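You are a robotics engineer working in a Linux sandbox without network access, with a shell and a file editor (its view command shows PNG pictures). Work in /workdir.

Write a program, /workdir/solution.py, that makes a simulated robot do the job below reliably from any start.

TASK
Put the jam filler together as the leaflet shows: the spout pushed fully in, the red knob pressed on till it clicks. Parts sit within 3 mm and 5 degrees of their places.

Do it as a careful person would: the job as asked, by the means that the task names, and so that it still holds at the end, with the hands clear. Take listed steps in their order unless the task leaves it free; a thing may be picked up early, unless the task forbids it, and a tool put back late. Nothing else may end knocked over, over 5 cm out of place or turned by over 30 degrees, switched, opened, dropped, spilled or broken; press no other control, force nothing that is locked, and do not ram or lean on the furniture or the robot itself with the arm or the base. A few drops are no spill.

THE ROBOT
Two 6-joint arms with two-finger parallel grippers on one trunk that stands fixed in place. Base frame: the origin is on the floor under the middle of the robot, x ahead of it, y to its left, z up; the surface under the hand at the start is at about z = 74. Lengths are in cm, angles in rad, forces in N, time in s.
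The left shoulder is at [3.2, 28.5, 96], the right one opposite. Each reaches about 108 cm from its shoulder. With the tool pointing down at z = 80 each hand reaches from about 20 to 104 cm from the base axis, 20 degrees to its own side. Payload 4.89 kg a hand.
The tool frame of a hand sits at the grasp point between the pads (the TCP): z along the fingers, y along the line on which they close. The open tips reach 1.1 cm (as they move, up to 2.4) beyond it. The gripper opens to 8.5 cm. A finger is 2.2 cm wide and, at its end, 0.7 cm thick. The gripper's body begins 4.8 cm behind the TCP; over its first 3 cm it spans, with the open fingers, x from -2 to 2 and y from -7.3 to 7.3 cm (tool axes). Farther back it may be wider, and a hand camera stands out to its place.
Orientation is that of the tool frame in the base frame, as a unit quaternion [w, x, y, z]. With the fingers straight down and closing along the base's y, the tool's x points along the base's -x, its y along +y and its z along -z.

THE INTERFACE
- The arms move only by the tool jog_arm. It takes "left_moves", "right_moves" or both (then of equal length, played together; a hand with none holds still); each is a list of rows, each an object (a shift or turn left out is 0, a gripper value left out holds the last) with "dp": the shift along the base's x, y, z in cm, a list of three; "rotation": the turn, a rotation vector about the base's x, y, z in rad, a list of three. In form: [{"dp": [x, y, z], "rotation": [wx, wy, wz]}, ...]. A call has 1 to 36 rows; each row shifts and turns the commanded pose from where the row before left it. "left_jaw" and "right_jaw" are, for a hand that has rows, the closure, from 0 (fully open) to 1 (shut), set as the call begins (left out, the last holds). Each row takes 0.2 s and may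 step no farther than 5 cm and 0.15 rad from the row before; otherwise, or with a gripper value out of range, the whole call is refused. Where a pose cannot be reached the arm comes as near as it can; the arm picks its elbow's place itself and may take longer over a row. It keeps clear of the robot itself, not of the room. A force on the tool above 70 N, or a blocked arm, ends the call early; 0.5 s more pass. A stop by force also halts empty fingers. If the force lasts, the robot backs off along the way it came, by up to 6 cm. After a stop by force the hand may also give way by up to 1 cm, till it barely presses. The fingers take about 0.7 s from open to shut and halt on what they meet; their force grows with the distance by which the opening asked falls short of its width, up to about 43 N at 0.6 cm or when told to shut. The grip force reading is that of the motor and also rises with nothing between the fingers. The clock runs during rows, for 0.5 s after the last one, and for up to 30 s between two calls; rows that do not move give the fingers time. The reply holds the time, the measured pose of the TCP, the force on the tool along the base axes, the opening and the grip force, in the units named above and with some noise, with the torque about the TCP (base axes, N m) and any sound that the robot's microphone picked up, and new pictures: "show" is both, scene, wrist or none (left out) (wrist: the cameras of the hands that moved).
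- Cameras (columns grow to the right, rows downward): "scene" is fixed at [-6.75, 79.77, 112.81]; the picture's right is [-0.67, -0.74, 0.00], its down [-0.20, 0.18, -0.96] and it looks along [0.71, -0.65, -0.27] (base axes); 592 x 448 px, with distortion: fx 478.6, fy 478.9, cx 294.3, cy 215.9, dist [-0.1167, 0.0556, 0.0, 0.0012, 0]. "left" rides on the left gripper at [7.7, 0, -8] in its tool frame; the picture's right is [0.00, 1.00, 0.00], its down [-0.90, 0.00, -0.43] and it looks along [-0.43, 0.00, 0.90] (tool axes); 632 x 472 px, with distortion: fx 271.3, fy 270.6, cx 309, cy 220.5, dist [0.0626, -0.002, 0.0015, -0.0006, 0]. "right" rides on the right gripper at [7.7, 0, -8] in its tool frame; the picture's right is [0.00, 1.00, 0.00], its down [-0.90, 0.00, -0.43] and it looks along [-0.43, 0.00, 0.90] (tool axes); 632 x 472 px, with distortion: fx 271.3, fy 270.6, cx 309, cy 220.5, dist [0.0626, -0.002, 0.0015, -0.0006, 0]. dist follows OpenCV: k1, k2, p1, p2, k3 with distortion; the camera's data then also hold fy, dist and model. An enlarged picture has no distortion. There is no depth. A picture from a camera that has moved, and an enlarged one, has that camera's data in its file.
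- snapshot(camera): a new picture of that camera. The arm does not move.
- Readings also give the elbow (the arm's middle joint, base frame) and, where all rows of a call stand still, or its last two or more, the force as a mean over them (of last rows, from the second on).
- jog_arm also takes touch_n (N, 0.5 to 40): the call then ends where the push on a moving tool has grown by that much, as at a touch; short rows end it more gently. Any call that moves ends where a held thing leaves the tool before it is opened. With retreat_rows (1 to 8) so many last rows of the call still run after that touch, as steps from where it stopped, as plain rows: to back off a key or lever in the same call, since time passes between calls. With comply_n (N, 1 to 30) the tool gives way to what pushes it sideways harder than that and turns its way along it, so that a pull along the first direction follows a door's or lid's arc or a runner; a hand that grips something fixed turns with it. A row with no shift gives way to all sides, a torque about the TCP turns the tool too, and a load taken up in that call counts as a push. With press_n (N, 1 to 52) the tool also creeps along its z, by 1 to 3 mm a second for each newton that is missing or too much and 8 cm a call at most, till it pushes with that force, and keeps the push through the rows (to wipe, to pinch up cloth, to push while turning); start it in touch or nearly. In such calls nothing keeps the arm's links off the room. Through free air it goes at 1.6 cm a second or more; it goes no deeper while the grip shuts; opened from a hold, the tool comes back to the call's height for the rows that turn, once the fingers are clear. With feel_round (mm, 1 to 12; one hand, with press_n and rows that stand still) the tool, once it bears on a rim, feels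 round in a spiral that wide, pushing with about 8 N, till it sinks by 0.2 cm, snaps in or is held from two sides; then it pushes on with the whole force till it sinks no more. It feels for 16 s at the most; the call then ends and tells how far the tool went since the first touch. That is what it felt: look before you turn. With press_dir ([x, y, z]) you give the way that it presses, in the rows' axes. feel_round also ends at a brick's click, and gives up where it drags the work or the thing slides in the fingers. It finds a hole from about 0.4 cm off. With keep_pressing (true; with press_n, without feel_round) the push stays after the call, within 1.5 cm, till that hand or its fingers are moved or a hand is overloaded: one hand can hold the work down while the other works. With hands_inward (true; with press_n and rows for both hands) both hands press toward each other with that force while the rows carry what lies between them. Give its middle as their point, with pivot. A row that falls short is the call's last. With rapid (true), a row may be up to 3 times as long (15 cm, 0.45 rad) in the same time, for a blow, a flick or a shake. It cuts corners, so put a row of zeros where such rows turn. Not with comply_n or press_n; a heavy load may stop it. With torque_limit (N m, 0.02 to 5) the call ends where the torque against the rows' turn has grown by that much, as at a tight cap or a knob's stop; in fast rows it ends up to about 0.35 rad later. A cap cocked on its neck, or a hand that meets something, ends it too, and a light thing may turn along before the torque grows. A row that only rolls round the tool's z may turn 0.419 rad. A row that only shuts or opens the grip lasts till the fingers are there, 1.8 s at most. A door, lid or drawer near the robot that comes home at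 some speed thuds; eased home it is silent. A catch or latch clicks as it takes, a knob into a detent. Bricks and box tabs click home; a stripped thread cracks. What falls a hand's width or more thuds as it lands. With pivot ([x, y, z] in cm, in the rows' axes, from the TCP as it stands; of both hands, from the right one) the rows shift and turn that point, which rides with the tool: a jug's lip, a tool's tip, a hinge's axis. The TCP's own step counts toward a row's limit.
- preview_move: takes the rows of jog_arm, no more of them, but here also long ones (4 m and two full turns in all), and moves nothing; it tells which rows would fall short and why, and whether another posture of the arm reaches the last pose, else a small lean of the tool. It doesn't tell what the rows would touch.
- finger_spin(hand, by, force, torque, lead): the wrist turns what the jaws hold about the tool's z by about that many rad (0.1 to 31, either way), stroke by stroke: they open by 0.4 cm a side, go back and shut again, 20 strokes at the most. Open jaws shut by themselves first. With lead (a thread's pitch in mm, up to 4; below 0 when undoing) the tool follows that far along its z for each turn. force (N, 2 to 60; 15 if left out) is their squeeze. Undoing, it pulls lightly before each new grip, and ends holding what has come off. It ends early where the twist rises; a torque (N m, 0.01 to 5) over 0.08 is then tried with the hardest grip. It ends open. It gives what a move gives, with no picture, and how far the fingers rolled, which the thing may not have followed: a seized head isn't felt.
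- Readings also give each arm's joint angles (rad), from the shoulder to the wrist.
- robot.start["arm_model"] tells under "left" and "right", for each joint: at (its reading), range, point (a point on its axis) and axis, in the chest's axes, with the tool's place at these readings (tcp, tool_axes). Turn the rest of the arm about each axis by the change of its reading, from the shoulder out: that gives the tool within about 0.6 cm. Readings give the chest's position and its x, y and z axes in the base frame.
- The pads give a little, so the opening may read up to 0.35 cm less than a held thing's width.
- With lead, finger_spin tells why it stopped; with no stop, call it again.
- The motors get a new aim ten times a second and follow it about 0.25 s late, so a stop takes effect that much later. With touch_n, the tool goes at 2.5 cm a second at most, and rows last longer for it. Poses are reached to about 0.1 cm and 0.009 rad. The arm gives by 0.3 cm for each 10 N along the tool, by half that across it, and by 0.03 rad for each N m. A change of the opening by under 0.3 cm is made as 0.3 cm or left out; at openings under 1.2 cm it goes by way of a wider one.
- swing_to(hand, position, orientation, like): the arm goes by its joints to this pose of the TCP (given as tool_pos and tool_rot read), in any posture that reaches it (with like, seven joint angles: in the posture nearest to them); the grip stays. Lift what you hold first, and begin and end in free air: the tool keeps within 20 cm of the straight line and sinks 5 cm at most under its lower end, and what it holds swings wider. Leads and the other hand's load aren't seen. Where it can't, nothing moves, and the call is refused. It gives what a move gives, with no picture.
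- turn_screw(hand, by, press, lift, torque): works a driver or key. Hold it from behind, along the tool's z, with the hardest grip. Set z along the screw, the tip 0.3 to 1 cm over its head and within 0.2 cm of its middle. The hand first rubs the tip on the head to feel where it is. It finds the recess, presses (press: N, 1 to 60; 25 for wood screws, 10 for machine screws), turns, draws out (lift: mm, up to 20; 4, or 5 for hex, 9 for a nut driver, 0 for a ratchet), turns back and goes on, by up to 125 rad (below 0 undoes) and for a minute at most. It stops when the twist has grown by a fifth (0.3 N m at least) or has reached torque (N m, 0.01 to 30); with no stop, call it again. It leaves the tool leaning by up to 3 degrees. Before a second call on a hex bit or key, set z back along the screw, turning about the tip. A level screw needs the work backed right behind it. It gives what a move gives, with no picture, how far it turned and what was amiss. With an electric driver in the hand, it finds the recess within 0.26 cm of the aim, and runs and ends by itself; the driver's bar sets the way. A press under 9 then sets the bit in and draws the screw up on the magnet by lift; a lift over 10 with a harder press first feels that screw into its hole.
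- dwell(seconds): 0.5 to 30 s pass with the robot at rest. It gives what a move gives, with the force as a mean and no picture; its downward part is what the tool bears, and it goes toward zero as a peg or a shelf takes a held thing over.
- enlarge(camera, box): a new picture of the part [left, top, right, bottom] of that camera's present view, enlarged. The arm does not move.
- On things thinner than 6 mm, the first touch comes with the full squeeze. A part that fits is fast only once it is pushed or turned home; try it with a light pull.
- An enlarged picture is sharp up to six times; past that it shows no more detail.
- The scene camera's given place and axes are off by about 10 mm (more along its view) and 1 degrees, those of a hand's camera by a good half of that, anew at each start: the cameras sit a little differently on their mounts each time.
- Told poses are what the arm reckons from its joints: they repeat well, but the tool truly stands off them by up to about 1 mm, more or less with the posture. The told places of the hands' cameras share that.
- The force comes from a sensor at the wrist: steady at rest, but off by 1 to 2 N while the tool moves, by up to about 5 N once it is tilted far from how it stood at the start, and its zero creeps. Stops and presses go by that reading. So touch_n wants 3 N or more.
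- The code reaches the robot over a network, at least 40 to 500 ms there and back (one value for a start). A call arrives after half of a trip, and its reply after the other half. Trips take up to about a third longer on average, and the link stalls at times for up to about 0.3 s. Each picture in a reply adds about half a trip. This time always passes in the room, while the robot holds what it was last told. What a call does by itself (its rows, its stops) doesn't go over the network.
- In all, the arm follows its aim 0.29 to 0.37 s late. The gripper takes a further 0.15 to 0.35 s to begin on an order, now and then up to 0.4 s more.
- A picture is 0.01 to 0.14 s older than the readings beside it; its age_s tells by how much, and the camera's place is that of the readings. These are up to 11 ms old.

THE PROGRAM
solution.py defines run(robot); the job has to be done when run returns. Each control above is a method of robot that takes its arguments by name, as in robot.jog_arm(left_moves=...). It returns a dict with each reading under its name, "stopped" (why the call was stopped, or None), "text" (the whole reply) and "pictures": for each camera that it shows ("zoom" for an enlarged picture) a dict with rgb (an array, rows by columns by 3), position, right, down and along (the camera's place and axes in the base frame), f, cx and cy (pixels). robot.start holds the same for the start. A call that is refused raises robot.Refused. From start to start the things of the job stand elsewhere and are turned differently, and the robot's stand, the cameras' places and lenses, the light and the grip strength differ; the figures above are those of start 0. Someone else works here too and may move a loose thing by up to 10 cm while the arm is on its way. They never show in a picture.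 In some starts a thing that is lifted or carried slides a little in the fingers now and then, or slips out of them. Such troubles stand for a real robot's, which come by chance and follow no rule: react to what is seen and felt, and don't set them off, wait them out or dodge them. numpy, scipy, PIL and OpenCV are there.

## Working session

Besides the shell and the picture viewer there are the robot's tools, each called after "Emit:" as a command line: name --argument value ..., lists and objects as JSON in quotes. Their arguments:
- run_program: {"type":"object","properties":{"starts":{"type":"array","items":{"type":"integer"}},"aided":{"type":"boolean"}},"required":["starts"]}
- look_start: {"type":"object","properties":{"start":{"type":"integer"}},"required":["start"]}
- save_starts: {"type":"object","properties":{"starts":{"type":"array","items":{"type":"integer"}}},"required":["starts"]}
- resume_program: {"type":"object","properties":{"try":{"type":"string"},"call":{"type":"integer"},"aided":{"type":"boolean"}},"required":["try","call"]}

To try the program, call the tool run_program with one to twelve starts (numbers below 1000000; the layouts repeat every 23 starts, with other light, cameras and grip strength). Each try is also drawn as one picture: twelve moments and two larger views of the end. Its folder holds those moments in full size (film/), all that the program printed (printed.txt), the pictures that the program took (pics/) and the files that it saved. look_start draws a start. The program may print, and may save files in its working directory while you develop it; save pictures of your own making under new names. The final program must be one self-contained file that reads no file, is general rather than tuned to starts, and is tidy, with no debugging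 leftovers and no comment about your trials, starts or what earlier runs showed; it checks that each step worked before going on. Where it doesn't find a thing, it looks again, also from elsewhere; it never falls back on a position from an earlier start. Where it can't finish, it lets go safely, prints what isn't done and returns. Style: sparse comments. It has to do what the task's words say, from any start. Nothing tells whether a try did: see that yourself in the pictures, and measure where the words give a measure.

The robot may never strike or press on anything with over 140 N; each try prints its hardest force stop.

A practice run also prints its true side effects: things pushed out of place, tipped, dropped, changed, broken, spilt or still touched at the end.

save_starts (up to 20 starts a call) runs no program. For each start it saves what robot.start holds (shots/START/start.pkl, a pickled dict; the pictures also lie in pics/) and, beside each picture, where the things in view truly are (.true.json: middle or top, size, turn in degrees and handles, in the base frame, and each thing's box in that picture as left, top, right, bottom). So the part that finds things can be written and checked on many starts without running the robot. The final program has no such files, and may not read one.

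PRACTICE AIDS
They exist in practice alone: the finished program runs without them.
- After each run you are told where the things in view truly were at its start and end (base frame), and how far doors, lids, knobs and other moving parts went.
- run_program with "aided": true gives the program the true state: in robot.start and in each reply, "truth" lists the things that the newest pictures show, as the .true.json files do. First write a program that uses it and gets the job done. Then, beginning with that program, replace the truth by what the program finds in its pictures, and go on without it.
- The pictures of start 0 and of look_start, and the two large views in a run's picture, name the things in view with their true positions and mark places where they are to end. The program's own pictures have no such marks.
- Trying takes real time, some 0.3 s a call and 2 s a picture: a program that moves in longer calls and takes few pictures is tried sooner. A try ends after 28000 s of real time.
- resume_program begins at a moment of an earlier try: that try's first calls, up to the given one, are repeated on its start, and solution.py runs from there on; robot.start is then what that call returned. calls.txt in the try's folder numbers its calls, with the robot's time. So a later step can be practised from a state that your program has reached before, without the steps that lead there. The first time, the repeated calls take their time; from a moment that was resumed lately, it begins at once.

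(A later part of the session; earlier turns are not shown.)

```bash
cd /workdir; cat dev/p1_geom.py dev/p2_view.py dev/p3_things.py
```

```text
import functools
import itertools

import cv2
import numpy as np
from scipy.optimize import least_squares
from scipy.spatial.transform import Rotation

X, Y, Z = np.eye(3)
RNG = np.random.default_rng(0)


# ---------------------------------------------------------------- geometry

def vec(*values):
    return np.array(values, float)


def unit(v):
    return v / np.maximum(np.linalg.norm(v, axis=-1, keepdims=True), 1e-9)


def length(v):
    return np.linalg.norm(v, axis=-1)


def rotation(w):
    return Rotation.from_rotvec(w).as_matrix()


def turn(axis, degrees):
    return rotation(np.radians(degrees) * axis)


def rotvec(R):
    return Rotation.from_matrix(R).as_rotvec()


def angle(a, b):
    return np.degrees(np.arccos(np.clip(unit(a) @ unit(b), -1, 1)))


def frame(position=(0, 0, 0), R=np.eye(3)):
    T = np.eye(4)
    T[:3, :3], T[:3, 3] = R, position
    return T


def bases(z, x):
    """Rotations whose z is as given and whose x is as near as can be."""
    z = unit(z)
    y = unit(np.cross(z, x))
    return np.stack([np.cross(y, z), y, z], -1)


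def along(position, axis):
    return frame(position, bases(axis, X if abs(unit(axis)[2]) > 0.94 else Z))


def inverse(T):
    return frame(-T[:3, :3].T @ T[:3, 3], T[:3, :3].T)


def apply(T, points):
    return np.asarray(points, float) @ T[:3, :3].T + T[:3, 3]


def carry(frames, points):
    """The points as placed by each of several frames."""
    return points @ frames[:, :3, :3].transpose(0, 2, 1) + frames[:, None, :3, 3]


def shifted(T, d):
    T = np.array(T)
    T[..., :3, 3] += d
    return T


def nudged(T, d, centre):
    """T shifted by d[:3] and turned by d[3:] about centre."""
    R = rotation(d[3:])
    return frame(centre + d[:3] + R @ (T[:3, 3] - centre), R @ T[:3, :3])


def difference(T, T0):
    return np.r_[T[:3, 3] - T0[:3, 3], rotvec(T[:3, :3] @ T0[:3, :3].T)]


def motion(A, B):
    """The least motion that takes A's origin and z axis to B's."""
    R = turn(unit(np.cross(A[:3, 2], B[:3, 2])), angle(A[:3, 2], B[:3, 2]))
    return frame(B[:3, 3] - R @ A[:3, 3], R)


def line_points(a, b, step):
    n = max(1, int(round(length(b - a) / step)))
    return a + np.outer((np.arange(n) + 0.5) / n, b - a), np.tile(unit(b - a), (n, 1))


class Lathe:
    """A solid of revolution about z; its (radius, height) outline runs up the outside."""
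    CELL, RIM = 0.02, 1.5

    def __init__(self, outline, crease=20):
        self.outline = p = np.array(outline, float)
        self.side = np.roll(p, -1, 0) - p
        self.normal = unit(self.side[:, ::-1] * (1, -1))
        self.real = p[:, 0] + np.roll(p[:, 0], -1) > 0
        self.sharp = (self.normal * np.roll(self.normal, 1, 0)).sum(1) < np.cos(np.radians(crease))
        self.low = vec(0, p[:, 1].min() - self.RIM)
        self.high = p.max(0) + self.RIM
        self.centre = vec(0, 0, (p[:, 1].min() + p[:, 1].max()) / 2)
        self.half = vec(p[:, 0].max(), p[:, 0].max(), np.ptp(p[:, 1]) / 2)
        self.radius = np.hypot(p[:, 0], p[:, 1] - self.centre[2]).max()

    def table(self):
        r, h = np.meshgrid(*(np.arange(a, b + 2 * self.CELL, self.CELL)
                             for a, b in zip(self.low, self.high)), indexing="ij")
        r = r + 1e-6
        near, inside = np.full(r.shape, np.inf), np.zeros(r.shape, bool)
        for (r0, h0), (dr, dh) in zip(self.outline[self.real], self.side[self.real]):
            t = np.clip(((r - r0) * dr + (h - h0) * dh) / (dr * dr + dh * dh), 0, 1)
            near = np.minimum(near, np.hypot(r - r0 - t * dr, h - h0 - t * dh))
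            if dh:
                inside ^= ((h0 > h) != (h0 + dh > h)) & (r < r0 + (h - h0) * dr / dh)
        return np.where(inside, -near, near).astype(np.float32)

    def distance(self, p):
        r, h = np.hypot(p[..., 0], p[..., 1]), p[..., 2]
        rc, hc = np.minimum(r, self.high[0]), np.clip(h, self.low[1], self.high[1])
        i, j = (rc / self.CELL + 0.5).astype(int), ((hc - self.low[1]) / self.CELL + 0.5).astype(int)
        return self.table[i, j] + np.hypot(r - rc, h - hc)

    def edges(self, eye, step):
        """Points and tangents of the creases and the outline, as seen from eye."""
        found = []
        rho, phi = np.hypot(eye[0], eye[1]) + 1e-9, np.arctan2(eye[1], eye[0])
        for i, (r, h) in enumerate(self.outline):
            if r > 0:
                n = max(10, int(2 * np.pi * r / step))
                a = (np.arange(n) + 0.37 * i) * 2 * np.pi / n
                if not self.sharp[i]:
                    sight = np.column_stack([rho * np.cos(a - phi) - r, np.full(n, eye[2] - h)])
                    a = a[(sight @ self.normal[i]) * (sight @ self.normal[i - 1]) < 0]
                c, s = np.cos(a), np.sin(a)
                found.append((np.column_stack([r * c, r * s, h + 0 * a]), np.column_stack([-s, c, 0 * a])))
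            (nr, nh), (dr, dh) = self.normal[i], self.side[i]
            if self.real[i] and nr > 0.05:
                k = (nr * r - nh * (eye[2] - h)) / (nr * rho)
                for a in (phi + np.arccos(k), phi - np.arccos(k)) if abs(k) < 1 else ():
                    out = vec(np.cos(a), np.sin(a), 0)
                    found.append(line_points(out * r + Z * h, out * (r + dr) + Z * (h + dh), step))
        return [np.vstack(part) for part in zip(*found)]

    def surface(self, step):
        rings = np.vstack([np.vstack([p, line_points(p, p + s, step)[0]]) if length(s) > step else p
                           for p, s in zip(self.outline[self.real], self.side[self.real])])
        points = []
        for r, h in rings:
            a = np.linspace(0, 2 * np.pi, max(1, int(2 * np.pi * r / step + 0.9)), endpoint=False)
            points.append(np.column_stack([r * np.cos(a), r * np.sin(a), h + 0 * a]))
        return np.vstack(points)


class Block:
    """A box between two corners; its drawn edges stop short of the rounded corners."""

    def __init__(self, low, high, corner=0.0):
        self.low, self.high, self.corner = vec(*low), vec(*high), corner
        self.centre, self.half = (self.low + self.high) / 2, (self.high - self.low) / 2
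        self.radius = length(self.half)

    def distance(self, p):
        q = np.abs(p - self.centre) - self.half
        return length(np.maximum(q, 0)) + np.minimum(q.max(-1), 0)

    def grid(self, step, inset=0.0):
        reach = np.maximum(self.half - inset, 0)
        axes = [np.linspace(-r, r, 1 + int(np.ceil(2 * r / step - 0.1))) for r in reach]
        return self.centre + np.array(list(itertools.product(*axes)))

    def edges(self, eye, step):
        found = []
        for k, u, v in itertools.product(range(2 if self.corner else 3), (-1, 1), (-1, 1)):
            middle = self.centre + np.roll((0, u, v), k) * self.half
            reach = np.eye(3)[k] * (self.half[k] - self.corner)
            found.append(line_points(middle - reach, middle + reach, 2 * step))
        return [np.vstack(part) for part in zip(*found)]


class Beads:
    """A chain of spheres."""

    def __init__(self, centres, radii):
        self.centres, self.radii = centres, radii
        self.centre = centres.mean(0)
        self.radius = (length(centres - self.centre) + radii).max()

    def distance(self, p):
        return (length(p[..., None, :] - self.centres) - self.radii).min(-1)


class Body:
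    """Shapes at fixed places in one frame."""

    def __init__(self, *shapes):
        self.shapes = [s if isinstance(s, tuple) else (s, np.eye(4)) for s in shapes]
        self.into = [inverse(T) for _, T in self.shapes]
        self.centre = apply(self.shapes[0][1], self.shapes[0][0].centre)
        self.radius = max(length(apply(T, s.centre) - self.centre) + s.radius for s, T in self.shapes)

    def distance(self, p):
        return np.min([s.distance(apply(T, p)) for (s, _), T in zip(self.shapes, self.into)], 0)

    def edges(self, eye, step):
        found = []
        for (shape, T), into in zip(self.shapes, self.into):
            points, tangents = shape.edges(apply(into, eye), step)
            found.append((apply(T, points), tangents @ T[:3, :3].T))
        return [np.vstack(part) for part in zip(*found)]


def hidden(shape, points, eye, depth=0.025):
    """Which sight lines from the points to the eye pass through the shape."""
    ray = unit(eye - points)
    middle = ((shape.centre - points) * ray).sum(1)
    half = np.sqrt(np.maximum(shape.radius ** 2 - ((shape.centre - points) ** 2).sum(1) + middle ** 2, 0))
    t, end = np.maximum(middle - half, 0.06), np.minimum(middle + half, length(eye - points) - 1)
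    blocked = np.zeros(len(points), bool)
    live = np.flatnonzero(t < end)
    while len(live):
        ahead = t[live, None] + np.arange(4) * 0.08
        d = shape.distance(points[live, None] + ahead[..., None] * ray[live, None])
        blocked[live] = d.min(1) < -depth
        t[live] = ahead[:, -1] + np.maximum(0.7 * d[:, -1], 0.1)
        live = live[~blocked[live] & (t[live] < end[live])]
    return blocked


class Coil:
    """A helical wire along z whose ends are closed."""

    def __init__(self, radius, wire, height, turns, dead):
        self.r, self.wire, self.turns, self.dead = radius, wire, turns, dead
        self.rise = height - 2 * wire
        self.centre, self.radius = vec(0, 0, height / 2), np.hypot(radius + wire, height / 2)
        self.spacing = 2.6 * self.radius

    def height(self, turns):
        return self.wire + self.rise * np.clip((turns - self.dead) / (self.turns - 2 * self.dead), 0, 1)

    def distance(self, p):
        turns = np.arctan2(p[..., 1], p[..., 0])[..., None] / (2 * np.pi) + np.arange(int(self.turns) + 2)
        gap = np.abs(p[..., 2:] - self.height(turns)) + 9 * ((turns < 0) | (turns > self.turns))
        return np.hypot(np.hypot(p[..., 0], p[..., 1]) - self.r, gap.min(-1)) - self.wire

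    def edges(self, eye, step):
        turns = np.arange(0, self.turns, step / (2 * np.pi * self.r))
        a = 2 * np.pi * turns
        line = np.column_stack([self.r * np.cos(a), self.r * np.sin(a), self.height(turns)])
        ahead = np.column_stack([self.r * np.cos(a + 0.01), self.r * np.sin(a + 0.01),
                                 self.height(turns + 0.005 / np.pi)])
        tangents = unit(ahead - line)
        side = self.wire * unit(np.cross(tangents, eye - line))
        return np.vstack([line + side, line - side]), np.vstack([tangents, tangents])


# ---------------------------------------------------------------- pictures and edge fitting

def in_sight(points, eye, blinds, depth=0.025):
    seen = np.ones(len(points), bool)
    for shape, T in blinds:
        into = inverse(T)
        seen[seen] = ~hidden(shape, apply(into, points[seen]), apply(into, eye), depth)
    return seen


class View:
    """An enlarged picture, its camera and the things that may block its sight."""

    def __init__(self, picture, mount=np.eye(4), blinds=()):
        self.rgb = np.ascontiguousarray(picture["rgb"])
        self.f, self.c = picture["f"], vec(picture["cx"], picture["cy"])
        self.told = self.camera(picture)
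        self.size = vec(*self.rgb.shape[1::-1])
        self.blinds, self.screens = list(blinds), []
        self.remount(mount)
        smooth = cv2.GaussianBlur(self.rgb.astype(np.float32), (0, 0), 0.9)
        gx, gy = (cv2.Scharr(smooth, -1, *d, scale=1 / 32) for d in ((1, 0), (0, 1)))
        self.tensor = np.dstack([(a * b).sum(2) for a, b in ((gx, gx), (gx, gy), (gy, gy))])
        self.grain = max(1.0, np.sqrt(np.percentile(self.tensor[..., 0] + self.tensor[..., 2], 40)))

    @staticmethod
    def camera(picture):
        axes = np.column_stack([picture["right"], picture["down"], picture["along"]])
        return frame(picture["position"], rotation(rotvec(axes)))

    def remount(self, mount):
        self.T = self.told @ mount
        self.eye, self.R = self.T[:3, 3], self.T[:3, :3]

    def slide(self, d):
        self.T = shifted(self.T, d)
        self.eye, self.blinds = self.T[:3, 3], [(shape, shifted(T, d)) for shape, T in self.blinds]

    def project(self, points):
        q = (points - self.eye) @ self.R
        return q[..., :2] / np.maximum(q[..., 2:], 1e-3) * self.f + self.c

    def ray(self, pixels):
        q = (np.asarray(pixels, float) - self.c) / self.f
        return unit(np.concatenate([q, np.ones_like(q[..., :1])], -1) @ self.R.T)

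    def on_level(self, pixels, z):
        ray = self.ray(pixels)
        return self.eye + ray * (z - self.eye[2]) / np.minimum(ray[..., 2:], -1e-3)

    def scale(self, point):
        """Pixels per cm at a point."""
        return self.f / max((point - self.eye) @ self.R[:, 2], 1.0)

    def sees(self, points, margin=3):
        uv = self.project(points)
        ok = ((uv > margin) & (uv < self.size - margin - 1)).all(1)
        ok[ok] = in_sight(points[ok], self.eye, self.blinds + self.screens)
        return ok

    def outline(self, shape, T, step):
        """The visible edge points of a shape, their pixels, and their normals in the picture."""
        eye = apply(inverse(T), self.eye)
        points, tangents = shape.edges(eye, step)
        keep = ~hidden(shape, points, eye)
        points, tangents = apply(T, points[keep]), tangents[keep] @ T[:3, :3].T
        keep = self.sees(points) & (np.abs((unit(points - self.eye) * tangents).sum(1)) < 0.97)
        points, tangents = points[keep], tangents[keep]
        uv = self.project(points)
        return points, uv, unit(self.project(points + 0.01 * tangents) - uv)[:, ::-1] * (1, -1)

    def sample(self, image, uv):
        return cv2.remap(image, uv.astype(np.float32), None, cv2.INTER_LINEAR)

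    def busy(self):
        """How clearly each pixel lies on an edge, from 0 to 1."""
        excess = np.maximum(np.sqrt(self.tensor[..., 0] + self.tensor[..., 2]) / self.grain - 1.8, 0)
        return excess / (excess + 2)

    def directions(self, blur):
        """The edges' normals as double-angle vectors, blurred."""
        xx, xy, yy = np.moveaxis(self.tensor, 2, 0)
        field = np.dstack([xx - yy, 2 * xy]) * (self.busy / (xx + yy + 1e-6))[..., None]
        return cv2.GaussianBlur(field, (0, 0), blur) * np.hypot(blur, 2)

    def crossings(self, uv, normals, reach):
        """Strength and exact offset of the picture's edges along each normal, for each pixel."""
        offsets = np.arange(-reach - 1, reach + 2)
        J = self.sample(self.tensor, uv[:, None] + offsets[:, None] * normals[:, None])
        nx, ny = normals[:, :1], normals[:, 1:]
        energy = np.maximum(J[..., 0] * nx * nx + 2 * J[..., 1] * nx * ny + J[..., 2] * ny * ny, 0)
        aligned = np.clip((energy / (J[..., 0] + J[..., 2] + 1e-6) - 0.72) / 0.18, 0, 1)[:, 1:-1]
        m = np.sqrt(energy) / self.grain
        a, b, c = m[:, :-2], m[:, 1:-1], m[:, 2:]
        excess = np.maximum(b - 1.2, 0)
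        strength = ((b >= a) & (b > c)) * aligned * excess / (excess + 1.0)
        return strength, offsets[1:-1] + np.clip(0.5 * (a - c) / np.minimum(a - 2 * b + c, -1e-6), -0.5, 0.5)

    def slopes(self, points, normals, centre):
        """Pixels that each point moves along its normal for a shift, and a turn about centre."""
        q = (points - self.eye) @ self.R
        n = normals * self.f / q[:, 2:]
        g = np.column_stack([n, -(n * q[:, :2]).sum(1) / q[:, 2]]) @ self.R.T
        return np.hstack([g, np.cross(points - centre, g)])


class Camera:
    """A camera on a carrier; mount is how it truly sits, as against what the robot tells."""

    def __init__(self, robot, name, carrier):
        picture = robot.start["pictures"][name]
        self.robot, self.name = robot, name
        self.lens, self.mount = inverse(carrier) @ View.camera(picture), np.eye(4)
        self.focal, self.middle = picture["f"], vec(picture["cx"], picture["cy"])
        self.size = vec(*picture["rgb"].shape[1::-1])

    def picture(self, carrier, blinds, point=None, radius=None):
        """An enlarged picture round a point, or the whole view."""
        half, centre = self.size / 2, self.size / 2
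        if point is not None:
            q = apply(inverse(carrier @ self.lens @ self.mount), point)
            q[2] = max(q[2], 3.0)
            half = self.size * np.clip(self.focal * radius * length(q) / q[2] ** 2 / self.size[1], 1 / 12, 0.5)
            centre = np.clip(self.middle + self.focal * q[:2] / q[2], half, self.size - half)
        box = [int(round(v)) for v in (*(centre - half), *(centre + half))]
        return View(self.robot.enlarge(camera=self.name, box=box)["pictures"]["zoom"], self.mount, blinds)


def widen(strength, sigma):
    out = strength.copy()
    for k in range(1, min(int(2.3 * sigma) + 1, strength.shape[1])):
        w = np.exp(-0.5 * (k / sigma) ** 2)
        np.maximum(out[:, k:], w * strength[:, :-k], out=out[:, k:])
        np.maximum(out[:, :-k], w * strength[:, k:], out=out[:, :-k])
    return out


def shares(uv, cell):
    """Weights by which edges that fall together in the picture count only once."""
    return 1 / np.maximum(1 - ((uv[:, None] - uv) ** 2).sum(2) / cell ** 2, 0).sum(1)


class Fit:
    """The pose near T at which a shape's edges best meet those of the views.

    The columns of freedom are the shifts and turns (about the shape's centre) that may be
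    expected; the sight lines of a pair of views may also miss each other a little. The score
    is the share of the edges that are met, beyond chance.
    """

    def __init__(self, shape, T, views, freedom, points=260):
        self.shape, self.T, self.views, self.freedom = shape, T, views, freedom
        self.score, self.scores, self.count = 0.0, [], 0
        self.moved = np.zeros(freedom.shape[1] + 1)
        self.skews = np.zeros((len(views), 3))
        if len(views) == 2:
            self.skews = np.outer((0.035, -0.035), unit(np.cross(*(self.centre - view.eye for view in views))))
        self.step = getattr(shape, "spacing", shape.radius) * 26 / points
        for scale in (1.0, 0.3):
            self.search(scale)
        for sigma in (1.6, 1.0):
            self.polish(sigma)

    @property
    def centre(self):
        return apply(self.T, self.shape.centre)

    def move(self, d):
        self.T = nudged(self.T, self.freedom @ d[:-1], self.centre)
        self.moved += d

    def measure(self, scale):
        """How each visible edge point moves with the pose, and which edges of the pictures lie across it."""
        traces, slopes = [], []
        for view, skew in zip(self.views, self.skews):
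            points, uv, normals = view.outline(self.shape, shifted(self.T, self.moved[-1] * skew), self.step)
            if len(points) >= 8:
                J = view.slopes(points, normals, self.centre)
                slopes.append(np.column_stack([J @ self.freedom, J[:, :3] @ skew]))
                traces.append((view, uv, normals))
        if not traces:
            return None
        J = np.vstack(slopes)
        spread = scale * length(J)
        reach = int(np.clip(2.5 * spread.max(), 9, 90))
        strength, offset = zip(*(view.crossings(uv, normals, reach) for view, uv, normals in traces))
        weights = [shares(uv, 1.3 * self.step * view.scale(self.centre)) for view, uv, _ in traces]
        return J, np.vstack(strength), np.vstack(offset), spread.mean(), weights

    def search(self, scale):
        data = self.measure(scale)
        if data is None:
            return
        J, strength, _, spread, weights = data
        J, weights = J.astype(np.float32), np.concatenate(weights, dtype=np.float32)
        rows, width = np.arange(len(J)) * strength.shape[1], strength.shape[1]
        cloud = RNG.normal(size=(700, J.shape[1])) * scale
        cloud[0] = 0
        for stage in range(6):
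            sigma = max(1.1, 0.22 * spread * 0.62 ** stage)
            table = widen(strength, sigma)
            table -= 0.7 * cv2.blur(table, (2 * int(4 * sigma) + 1, 1))
            table[:, [0, -1]] = 0
            index = np.clip((cloud.astype(np.float32) @ J.T + width / 2).astype(np.int32), 0, width - 1)
            merit = table.ravel()[index + rows] @ weights / weights.sum() - 0.002 * ((cloud + self.moved) ** 2).sum(1)
            best = cloud[np.argsort(-merit)[:30]]
            stir = (best[RNG.integers(30, size=320)] - best[RNG.integers(30, size=320)]) * 0.45
            stir += RNG.normal(size=stir.shape) * 0.12 * scale * 0.62 ** stage
            cloud = np.vstack([best, best[RNG.integers(30, size=320) ** 2 // 30] + stir])
        self.move(best[0])

    def polish(self, sigma):
        data = self.measure(0)
        if data is None:
            self.score, self.scores, self.count = 0.0, [], 0
            return
        J, strength, offset, _, weights = data
        d = np.zeros(len(self.moved))
        for _ in range(8):
            miss = offset - (J @ d)[:, None]
            pull = strength * np.exp(-0.5 * (miss / sigma) ** 2)
            pick = np.arange(len(J)), pull.argmax(1)
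            w = pull[pick]
            H = J.T @ (J * w[:, None]) + np.eye(len(d))
            d += np.linalg.solve(H, J.T @ (w * miss[pick]) - self.moved - d)
        self.move(d)
        chance = widen(strength, sigma).mean(1)
        met = (w - chance) / (1 - chance)
        self.score, self.count = np.average(met, weights=np.concatenate(weights)), len(met)
        parts = np.split(met, np.cumsum([len(some) for some in weights])[:-1])
        self.scores = [np.average(part, weights=some) for part, some in zip(parts, weights)]


def freedom(shift, tilt=0.0, spin=0.0, axis=Z):
    """Expected shifts (cm, along the base axes), tilt of an axis and spin about it (degrees)."""
    B = np.zeros((6, 6))
    B[:3, :3] = np.diag(np.broadcast_to(shift, 3))
    B[3:, 3:] = along((0, 0, 0), axis)[:3, :3] * np.radians([tilt, tilt, spin])
    return B[:, B.any(0)]


# ---------------------------------------------------------------- the things of the job

def cylinder(radius, low, high):
    return Lathe([(0, low), (radius, low), (radius, high), (0, high)])


# Parts have z along their axis, from the end that is fitted first; the ball has its middle at 0.
SHAPES = {
    "ball": Lathe([(0.8 * np.sin(a) * (a < 3.1), -0.8 * np.cos(a)) for a in np.linspace(0, np.pi, 19)]),
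    "spring": Lathe([(0.85, 0), (1.05, 0), (1.05, 3.2), (0.85, 3.2)]),
    "plunger": Lathe([(0, 0), (0.9, 0), (1.03, 0.15), (1.03, 2), (0.6, 2), (0.6, 11.4), (0.4, 11.4),
                      (0.4, 12.48), (0.28, 12.6), (0, 12.6)]),
    "hopper": Lathe([(1.65, 0), (2.06, 0), (2.06, 1.8), (5.12, 5.5), (5.12, 8), (4.84, 8), (4.84, 5.5),
                     (1.65, 1.75)]),
    "cover": Lathe([(0.65, 0), (4.6, 0), (4.6, 0.7), (5.3, 0.7), (5.3, 1), (1.3, 1), (1.3, 2.7), (1.2, 2.8),
                    (0.65, 2.8)]),
    "knob": Lathe([(0.55, 0), (1.09, 0), (1.52, 0.6), (1.8, 1.12), (1.8, 2.1), (1.6, 2.53), (0.82, 3.1),
                   (0, 3.1), (0, 1.3), (0.42, 1.3), (0.42, 0.15)], crease=44),
    "spout": Lathe([(0, 0), (0.45, 0), (0.6, 0.17), (0.6, 1.8), (1.05, 1.8), (1.15, 1.9), (1.15, 3.9),
                    (1.05, 4), (0.42, 4), (0.42, 7.9), (0.3, 8.4), (0, 8.4)]),
}
LOOKS = {**SHAPES, "spring": Coil(0.97, 0.075, 3.2, 7, 0.85)}
RESTS = {"ball": (0,), "spring": (0, 90), "plunger": (88, 0), "hopper": (0, 61, 38, 180), "cover": (0, 160),
         "knob": (0, 137, 90, 180), "spout": (90,)}
SKINS = {name: shape.surface(0.25 + shape.radius / 8) for name, shape in SHAPES.items()}

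# The pump's and the board's frames lie on the board's top, on the pump's axis; the port faces -x.
PORT = along((0, 0, 4.7), -X)
BARREL = Body(
    Lathe([(0, 1.5), (2.9, 1.5), (2.9, 1.88), (2.6, 2.2), (2.6, 6.8), (2.4, 7), (1.6, 7), (1.6, 8.45),
           (1.45, 8.6), (1.25, 8.6), (1.1, 8.45), (1.1, 3.6), (0, 3.6)]),
    (Lathe([(0, 2), (1.2, 2), (1.2, 4.67), (0.8, 4.67), (0.62, 4.48), (0.62, 2.7), (0, 2.7)]), PORT))
PLATE = Block((-8.5, -7.5, 0.3), (5.5, 7.5, 1.45), 0.4)
PUMP = Body(*BARREL.shapes, PLATE)
BOARD = Body(
    Block((-17, -26, -1.2), (8, 26, 0), 1.0),
    (cylinder(1.5, 0, 1.3), frame((1, -18, 0))),
    (cylinder(0.75, 0, 1.3), frame((-11.5, 20, 0))),
    (cylinder(0.9, 0, 1.2), frame((-12, 13, 0))),
    (Lathe([(1.2, 0), (1.9, 0), (1.9, 2.2), (1.2, 2.2)]), frame((3, 12, 0))),
    Block((-14.75, 3.95, 0), (-12.25, 4.85, 2.15)),
    Block((-14.7, -1.45, 0), (-12.3, -0.55, 2.15)))
HOLDERS = {"ball": frame((-12, 13, 1.8)), "plunger": frame((3, 12, 0)), "spout": along((-13.5, 5.3, 2), -Y)}
SEATS = {"ball": frame(3.6 * Z), "spring": frame(3.6 * Z), "plunger": frame(6.8 * Z), "hopper": frame(7 * Z),
         "cover": frame(14.3 * Z), "knob": frame(18.2 * Z), "spout": PORT @ frame(2.9 * Z)}
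# Measured back from each seat: where a part meets what is already there, and where it may be let go.
ENTRIES = {"ball": (6.2,), "spring": (5,), "plunger": (1.8,), "hopper": (12.4, 1.6), "cover": (5.1,), "knob": (1.2,),
           "spout": (1.8,)}
RELEASES = {"ball": (5.7, 6.0, 6.3), "spring": (3.8, 4.1, 4.4), "plunger": (0,), "hopper": (0, 0.4, 0.8), "cover": (0,),
            "knob": (0.15,), "spout": (0,)}
STAND = Body(*PUMP.shapes, *BOARD.shapes)
SURFACE = 74.0
TABLE = Block((-21, -44, -40), (90, 110, -1.2))
TRAYS = Block((18.3, -47, -2), (60, 4.5, 3.4))
SURROUNDS = Body(TABLE, TRAYS, Block((23, 4.5, -2), (60, 110, 7)), Block((-150, -80, -80), (90, -54.5, 150)))
UNSEEN = Block((-21, -44, 0), (22, 40, 13))
LEAFLET = Body((Block((0, -21, 0), (0.3, 21, 30.4)), frame((-9.65, 0, 0.3), turn(Y, 30.5))),
               Block((-9.65, -21, 0), (9.65, 21, 0.3)))
LEAFLET_SOLID = Body(*LEAFLET.shapes, Block((-3, -16, 0), (9.6, 16, 11)), Block((1, -16, 11), (6.5, 16, 20)))


def clearance(obstacles, points, radii=0.0, enough=3.0):
    """The least gap between the obstacles and each row of spheres, up to enough."""
    flat = points.reshape(-1, 3)
    radii = np.broadcast_to(radii, points.shape[:-1]).ravel()
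    gap = np.full(len(flat), enough)
    low, high = flat - radii[:, None] - enough, flat + radii[:, None] + enough
    for body, T in obstacles:
        for shape, place in getattr(body, "shapes", [(body, np.eye(4))]):
            place = T @ place
            centre, half = apply(place, shape.centre), np.abs(place[:3, :3]) @ shape.half
            near = np.flatnonzero(low[:, 2] < centre[2] + half[2])
            near = near[((low[near] < centre + half) & (high[near] > centre - half)).all(1)]
            if len(near):
                gap[near] = np.minimum(gap[near], shape.distance(apply(inverse(place), flat[near])) - radii[near])
    return gap.reshape(points.shape[:-1]).min(-1)


class Room:
    """Where everything was last seen."""

    def __init__(self):
        self.board = self.pump = self.leaflet = None
        self.parts = {}
        self.surveyed = False

    def obstacles(self, skip=()):
        known = [(SURROUNDS, self.board), (BOARD, self.board), (PUMP, self.pump), (LEAFLET_SOLID, self.leaflet)]
        if not self.surveyed:
            known.append((UNSEEN, self.board))
        known += [(SHAPES[name], T) for name, T in self.parts.items() if name not in skip]
        return [(shape, T) for shape, T in known if T is not None]

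    def blinds(self, skip=()):
        known = [(BOARD, self.board), (PUMP, self.pump), (LEAFLET, self.leaflet)]
        known += [(SHAPES[name], T) for name, T in self.parts.items() if name not in skip and name != "spring"]
        return [(shape, T) for shape, T in known if T is not None and not (shape is PUMP and "pump" in skip)]

    def way_out(self, name, T):
        """The straight move that frees a part from where it is."""
        seat = self.pump @ SEATS[name]
        off = inverse(seat) @ T
        if length(off[:2, 3]) < 1.5 and -1 < off[2, 3] < 14 and off[2, 2] > 0.9:
            return seat[:3, 2] * max(ENTRIES[name][0] + 1.5 - off[2, 3], 2)
        lifts = np.outer((1.5, 2.5, 3.5, 5), Z)
        return lifts[clearance(self.obstacles((name,)), apply(T, SKINS[name]) + lifts[:, None], enough=1.0).argmax()]
```

```bash
cd /workdir; cat dev/p4_robot.py dev/p5_hand.py
```

```text
# ---------------------------------------------------------------- the robot's shape and joints

DOWN = np.diag([-1.0, 1, -1])
WIDE = 8.52
CAMERA = frame((8.2, 0, -9.6), turn(Y, -25.4))
HAND_CENTRES = np.array([(0, 0, -0.5), (0, 3.5, -4), (0, -3.5, -4), (0, 3, -8.5), (0, -3, -8.5), (8.2, 0, -9.6),
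                         (-4, 0, -10), (0, 0, -13), (0, 0, -17)])
HAND_RADII = vec(3.2, 4, 4, 4.3, 4.3, 2.8, 3, 4.3, 4.3)


def fingertip(opening):
    """How far the fingertips reach beyond the TCP."""
    return np.sqrt(5.75 ** 2 - (opening / 2 - 0.56) ** 2) - 3.3


def closure(opening):
    return float(np.clip(1 - opening / WIDE, 0, 1))


def link(a, b, thickness, width):
    a, b = vec(0, *a), vec(0, *b)
    z = unit(b - a)
    box = Block((-width / 2, -thickness / 2, -0.4), (width / 2, thickness / 2, length(b - a) + 0.4))
    return box, frame(a, np.column_stack([X, np.cross(z, X), z]))


@functools.lru_cache(None)
def gripper(opening):
    """The gripper's body in the tool frame, and spheres that fill it."""
    y, tip = opening / 2, fingertip(opening)
    swing = 0.7 - np.arcsin((y - 0.56) / 5.75)
    knee = (3.06 + 3.21 * np.cos(swing - 0.19), -8.35 + 3.21 * np.sin(swing - 0.19))
    pad = Block((-1.1, y, tip - 3.85), (1.1, y + 0.72, tip))
    finger = [(Block((-0.75, y + 0.7, tip - 3.9), (0.75, y + 1.42, tip - 0.6)), np.eye(4)),
              link((y + 0.9, tip - 4.3), (y + 2.77, tip - 5.1), 1.4, 2.8),
              link((y + 0.76, tip - 4.6), (1.32, -7.75), 1.3, 3.9),
              link((y + 2.77, tip - 5.1), knee, 1.3, 2.0)]
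    other = frame(R=turn(Z, 180))
    boxes = finger + [(box, other @ T) for box, T in finger] + [
        (Block((-1.7, -2.0, -8), (1.7, 2.0, -5)), np.eye(4)),
        (Block((-2, -4.2, -10.8), (2, 4.2, -6.8)), np.eye(4)),
        (Block((-5.7, -1.5, -12.2), (-3.2, 1.5, -8.2)), np.eye(4)),
        (Block((-1.5, -1.6, -1.5), (1.5, 1.6, 1.5)), CAMERA)]
    spheres = [(pad.grid(0.72), 0.0), (apply(other, pad.grid(0.72)), 0.0), (vec(5.5, 0, -11.4)[None], 1.7),
               (np.outer(np.arange(-13, -29, -2.5), Z), 4.9)]
    for box, T in boxes:
        r = box.half.min()
        spheres.append((apply(T, box.grid(1.5 * r, 0.8 * r)), 1.15 * r + 0.25))
    body = Body((pad, np.eye(4)), (pad, other), *boxes[:-1])
    return body, np.vstack([p for p, _ in spheres]), np.concatenate([np.full(len(p), r) for p, r in spheres])


class Arm:
    """Kinematics with the elbow up and the wrist unflipped; the left arm mirrors the right."""
    UPPER, FORE, ASIDE, WRIST, TOOL = 42.5, 39.2, 13.35, 10.0, 24.2
    LOW = vec(-1.0, -1.0, 0.22, -1.0, 0.2, -2.95)
    HIGH = vec(1.6, 1.8, 2.7, 4.6, 2.8, 2.95)
    LEVER = vec(85, 85, 55, 28, 25, 9)
    RADII = np.r_[np.full(7, 6.8), np.full(9, 5.4), np.full(5, 5.0)]

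    def __init__(self, side, start):
        self.mirror = vec(1, -1, 1) if side == "left" else vec(1, 1, 1)
        self.base = np.add(start["chest position"], start["arm_model"][side]["point"][0])

    def joints(self, T):
        """The joint angles for each tool pose, and whether they are in range."""
        x, z = T[:, :3, 0] * self.mirror, T[:, :3, 2] * self.mirror
        centre = (T[:, :3, 3] - self.base) * self.mirror - self.TOOL * z
        pan = np.arctan2(centre[:, 1], centre[:, 0]) - np.arcsin(np.minimum(self.ASIDE / length(centre[:, :2]), 1))
        ahead = np.column_stack([np.cos(pan), np.sin(pan), 0 * pan])
        bend = np.arccos(np.clip((z * np.cross(Z, ahead)).sum(1), -1, 1))
        pitch = np.arctan2((z * ahead).sum(1), -z[:, 2])
        u = -np.cos(pitch)[:, None] * ahead - np.sin(pitch)[:, None] * Z
        wrist = centre + self.WRIST * u
        r, h = (wrist * ahead).sum(1), wrist[:, 2]
        cosine = (r * r + h * h - self.UPPER ** 2 - self.FORE ** 2) / (2 * self.UPPER * self.FORE)
        elbow = np.arccos(np.clip(cosine, -1, 1))
        lift = np.arctan2(r, h) - np.arctan2(self.FORE * np.sin(elbow), self.UPPER + self.FORE * np.cos(elbow))
        roll = np.arctan2((x * np.cross(z, u)).sum(1), (x * u).sum(1))
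        q = np.column_stack([pan, lift, elbow, lift + elbow + pitch, bend, roll])
        return q, ((q > self.LOW) & (q < self.HIGH)).all(1)

    @classmethod
    def strain(cls, q):
        """A price for postures near the ends of the joints' ranges."""
        return (np.clip(1 - np.minimum(q - cls.LOW, cls.HIGH - q) / 0.35, 0, 1) ** 2).sum(-1)

    def place(self, q):
        """The tool poses for rows of joint angles, and the centres of spheres along the links."""
        pan, lift, elbow, nod, bend, roll = q.T[:, :, None]
        ahead = np.cos(pan) * X + np.sin(pan) * Y
        aside = np.cross(Z, ahead)
        pitch = nod - lift - elbow
        knee = self.UPPER * (np.sin(lift) * ahead + np.cos(lift) * Z)
        wrist = knee + self.FORE * (np.sin(lift + elbow) * ahead + np.cos(lift + elbow) * Z)
        u = -np.cos(pitch) * ahead - np.sin(pitch) * Z
        z = np.cos(bend) * aside + np.sin(bend) * (np.sin(pitch) * ahead - np.cos(pitch) * Z)
        x = np.cos(roll) * u + np.sin(roll) * np.cross(z, u)
        corner = wrist + self.ASIDE * aside
        T = np.tile(np.eye(4), (len(q), 1, 1))
        T[:, :3, 0], T[:, :3, 2] = x * self.mirror, z * self.mirror
        T[:, :3, 1] = np.cross(T[:, :3, 2], T[:, :3, 0])
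        T[:, :3, 3] = (corner - self.WRIST * u + self.TOOL * z) * self.mirror + self.base
        links = [knee * k + 13.8 * aside for k in (0.4, 0.6, 0.8, 1)] + [knee + k * aside for k in (-1, 6, 16)]
        links += [knee + (wrist - knee) * k + 0.7 * aside for k in np.linspace(0.15, 1, 8)] + [wrist - 1.5 * aside]
        links += [wrist + 4.5 * aside, wrist + 9 * aside, corner + 2 * u, corner - 2 * u, corner - 6 * u]
        return T, np.stack(links, 1) * self.mirror + self.base


# ---------------------------------------------------------------- moving and looking

RUN_UP = 3.0
RELEASE_SPARE = 1.2


class Trouble(Exception):
    """A step did not go as it should."""


class PumpMoved(Trouble):
    """The pump is not where it was last seen."""


class Missing(Exception):
    """A thing can't be found."""


class Hand:
    def __init__(self, robot, side, room):
        self.robot, self.side, self.room = robot, side, room
        self.arm, self.heard_click = Arm(side, robot.start), False
        self.read(robot.start)
        self.aim = self.pose
        self.camera = Camera(robot, side, self.pose)
        self.other = self.facing = None
        self.load = self.hold = self.width = None

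    def read(self, reply):
        w, x, y, z = reply[self.side + "_tool_rot"]
        self.pose = frame(reply[self.side + "_tool_pos"], Rotation.from_quat([x, y, z, w]).as_matrix())
        self.opening = reply[self.side + "_opening"]
        self.heard_click |= any(line.startswith("heard") and ("snap" in line or "click" in line)
                                for line in reply["text"].splitlines())
        self.reply = reply

    def jog(self, poses=(), width=None, pace=4.0, still=0, **options):
        """Go through the poses in straight rows; gives the reason for an early stop, if any."""
        rows, origin, self.facing = [], self.aim, None
        for T in poses:
            d = difference(T, self.aim)
            n = int(max(length(d[:3]) / pace, length(d[3:]) / (0.035 * pace))) + 1
            rows += [{"dp": (d[:3] / n).tolist(), "rotation": (d[3:] / n).tolist()}] * n
            self.aim = T
        rows += [{}] * still
        if width is not None:
            options[self.side + "_jaw"] = closure(width)
        for part in np.array_split(np.arange(len(rows)), (len(rows) + 35) // 36):
            self.read(self.robot.jog_arm(**{self.side + "_moves": [rows[i] for i in part]}, **options))
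            if self.reply["stopped"]:
                break
        # The rows build on the commanded pose, which the robot does not tell; aim is kept in step with it.
        stopped, error = self.reply["stopped"], difference(self.pose, self.aim)
        if stopped and "row's line" in stopped:
            way = difference(self.aim, origin)
            share = (self.pose - origin)[:3, 3] @ way[:3] / max(way[:3] @ way[:3], 1e-9)
            self.aim = nudged(origin, share * way, origin[:3, 3])
        elif not stopped and length(error[:3]) < 0.13 and length(error[3:]) < 0.012:
            self.aim = nudged(self.aim, 0.4 * error, self.aim[:3, 3])
        elif stopped or "touch_n" not in options:
            self.aim = self.pose
        if self.load and self.opening < 0.45 * self.width:
            name, self.load = self.load, None
            raise Trouble(f"the {name} slipped out of the fingers")
        return stopped

    def reach(self, poses, **options):
        """Go through free air, and insist on arriving."""
        goal = poses[-1]
        for _ in range(2):
            stopped = self.jog(poses, **options)
            miss = length(difference(self.pose, goal) * np.repeat((1, 12), 3))
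            if not stopped and miss < 0.4:
                return
            if stopped or miss > 2:
                break
            poses, options = [goal], {"pace": 1.0}
        raise Trouble(f"the {self.side} arm did not arrive ({stopped})")

    def bringing(self, target):
        """The tool pose that puts the load at target, its spin aside."""
        T = self.pose @ self.hold
        return (frame(target[:3, 3] - T[:3, 3]) if self.load == "ball" else motion(T, target)) @ self.pose

    def let_go(self):
        """Open a little and draw the fingers back."""
        self.load = None
        self.jog(width=self.width + RELEASE_SPARE, still=2)
        self.jog([shifted(self.aim, -RELEASE_SPARE * RUN_UP * self.aim[:3, 2])], pace=1.0, touch_n=8)

    def spheres(self):
        links = self.arm.place(self.arm.joints(self.pose[None])[0])[1][0]
        return np.vstack([links, apply(self.pose, HAND_CENTRES)]), np.r_[Arm.RADII, HAND_RADII]

    def gaps(self, T, opening=None, skip=(), alone=False):
        """The room left round the arm at each tool pose; below 0 where it would touch or can't go.

        With alone, its load and the other arm are left out.
        """
        q, ok = self.arm.joints(T)
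        gap = np.where(ok, 3.0, -9.0)
        if not ok.any():
            return gap
        T, obstacles = T[ok], self.room.obstacles(skip)
        links, hand = self.arm.place(q[ok])[1], carry(T, HAND_CENTRES)
        folded = length(hand[:, :, None] - links[:, None, 9:17]) - HAND_RADII[:, None] - 5
        g = np.minimum(clearance(obstacles, links, Arm.RADII), folded.min((1, 2)))
        if not alone:
            theirs, radii = self.other.spheres()
            apart = length(np.hstack([links, hand])[:, :, None] - theirs) - radii[:, None] - radii - 2.5
            g = np.minimum(g, apart.min((1, 2)))
        _, points, radii = gripper(round(self.opening if opening is None else opening, 1))
        close = (g > -0.5) & (clearance(obstacles, hand, HAND_RADII, 2.0) < 2.0)
        if close.any():
            g[close] = np.minimum(g[close], clearance(obstacles, carry(T[close], points), radii))
        if self.load and not alone:
            g = np.minimum(g, clearance(obstacles, carry(T @ self.hold, SKINS[self.load])))
        gap[ok] = g
        return gap

    def route(self, goal, tries=120):
        """Tool poses along a clear path, or None; it runs straight and turns as the joints would."""
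        ends = np.array([self.aim, goal])
        margins = self.gaps(ends)
        if margins[1] < 0:
            return None

        def leg(a, b):
            qa, qb = self.arm.joints(np.array([a, b]))[0]
            share = np.linspace(0, 1, int(length((qb - qa) * Arm.LEVER) / 2) + 2)[1:, None]
            T = self.arm.place(qa + share * (qb - qa))[0]
            T[:, :3, 3] = a[:3, 3] + share * (b - a)[:3, 3]
            return T

        def clear(*stops):
            T = np.vstack([leg(a, b) for a, b in zip(stops, stops[1:])])
            q, ok = self.arm.joints(np.vstack([ends[:1], T]))
            if not ok[1:].all() or np.abs(np.diff(q, axis=0)).max() > 0.35:
                return None
            needed = np.min([m - 0.1 + 0.04 * length((q[1:] - e) * Arm.LEVER) for m, e in zip(margins, q[[0, -1]])], 0)
            for some in (slice(0, None, 5), slice(None)):
                if (self.gaps(T[some]) < np.minimum(needed[some], 1.3)).any():
                    return None
            return T

        def beside(T, scatter):
            via = shifted(T, Z * RNG.uniform(0, 8 + scatter) - T[:3, 2] * RNG.uniform(0, 3 + scatter)
                          + (RNG.normal(size=3) - X) * scatter)
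            return via if self.arm.joints(via[None])[1][0] else T

        path = clear(*ends)
        for k in range(tries):
            if path is not None:
                break
            a, b = beside(ends[0], k / 10), beside(ends[1], k / 10)
            between = leg(a, b)
            vias = ((a, b), (b,), (a,), (a, beside(between[len(between) // 2], k / 10), b))[k % 4]
            path = clear(ends[0], *vias, ends[1])
        return path

    def travel(self, goal, path=None):
        path = self.route(goal) if path is None else path
        if path is None:
            raise Trouble(f"no clear way for the {self.side} arm")
        pace = 3.0 if self.load else 4.2
        stops = [self.aim]
        for T, after in zip(path, path[1:]):
            d = difference(after, stops[-1])
            if max(length(d[:3]), length(d[3:]) / 0.035) > pace:
                stops.append(T)
        self.reach(stops[1:] + [goal], pace=pace, still=1)

    def park(self):
        home = frame(self.arm.base + self.arm.mirror * (34, 10, 12), DOWN)
        if length(difference(self.pose, home)) > 1:
            self.travel(home)

    def blinds(self):
        """The gripper, and the arm behind it."""
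        centres, radii = self.spheres()
        behind = apply(inverse(self.pose), centres)[:, 2] < -9
        behind[:len(Arm.RADII)] = True
        return [(gripper(round(self.opening, 1))[0], self.pose), (Beads(centres[behind], radii[behind]), np.eye(4))]

    def picture(self, point=None, radius=None):
        return self.camera.picture(self.pose, self.blinds()[:1] + self.other.blinds(), point, radius)

    def face(self, point, distance, sight, scatter=0.4, spot=None, heading=None, marks=None, skip=(), most=np.inf):
        """Bring the camera to where it sees the point, about along sight and at that spot of its picture."""
        n = 700
        sights = unit(unit(sight) + RNG.normal(size=(n, 3)) * RNG.random((n, 1)) * scatter)
        spots = RNG.uniform((-0.4, -0.5), (0.4, 0.05), (n, 2)) if spot is None else np.tile(spot, (n, 1))
        cameras = np.tile(np.eye(4), (n, 1, 1))
        cameras[:, :3, 3] = eyes = point - distance * sights
        cameras[:, :3, :3] = (bases(sights, RNG.normal(size=(n, 3)))
                              @ bases(np.column_stack([spots, np.ones(n)]), X).transpose(0, 2, 1))
        T = cameras @ inverse(self.camera.lens @ self.camera.mount)
        q, ok = self.arm.joints(T)
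        price = length((q - self.arm.joints(self.pose[None])[0]) * Arm.LEVER) / 50 + Arm.strain(q)
        price += np.where(ok, length(sights - unit(sight)) * 2 / scatter, np.inf)
        if heading is not None:
            price += 3 * length(cameras[:, :3, 0] - heading)
        best = np.argsort(price)[:min(300, ok.sum())]
        best = best[self.gaps(T[best]) > 1.5][:20]
        marks, blinds = point[None] if marks is None else marks, self.room.blinds(skip) + self.other.blinds()
        unseen = {i: 1 - in_sight(marks, eyes[i], blinds, 0.08).mean() for i in best}
        for i in sorted(best, key=lambda i: price[i] + 8 * unseen[i])[:4]:
            path = self.route(T[i], 40) if unseen[i] < most else None
            if path is not None:
                self.travel(T[i], path)
                self.facing = point
                return True
        return False
```

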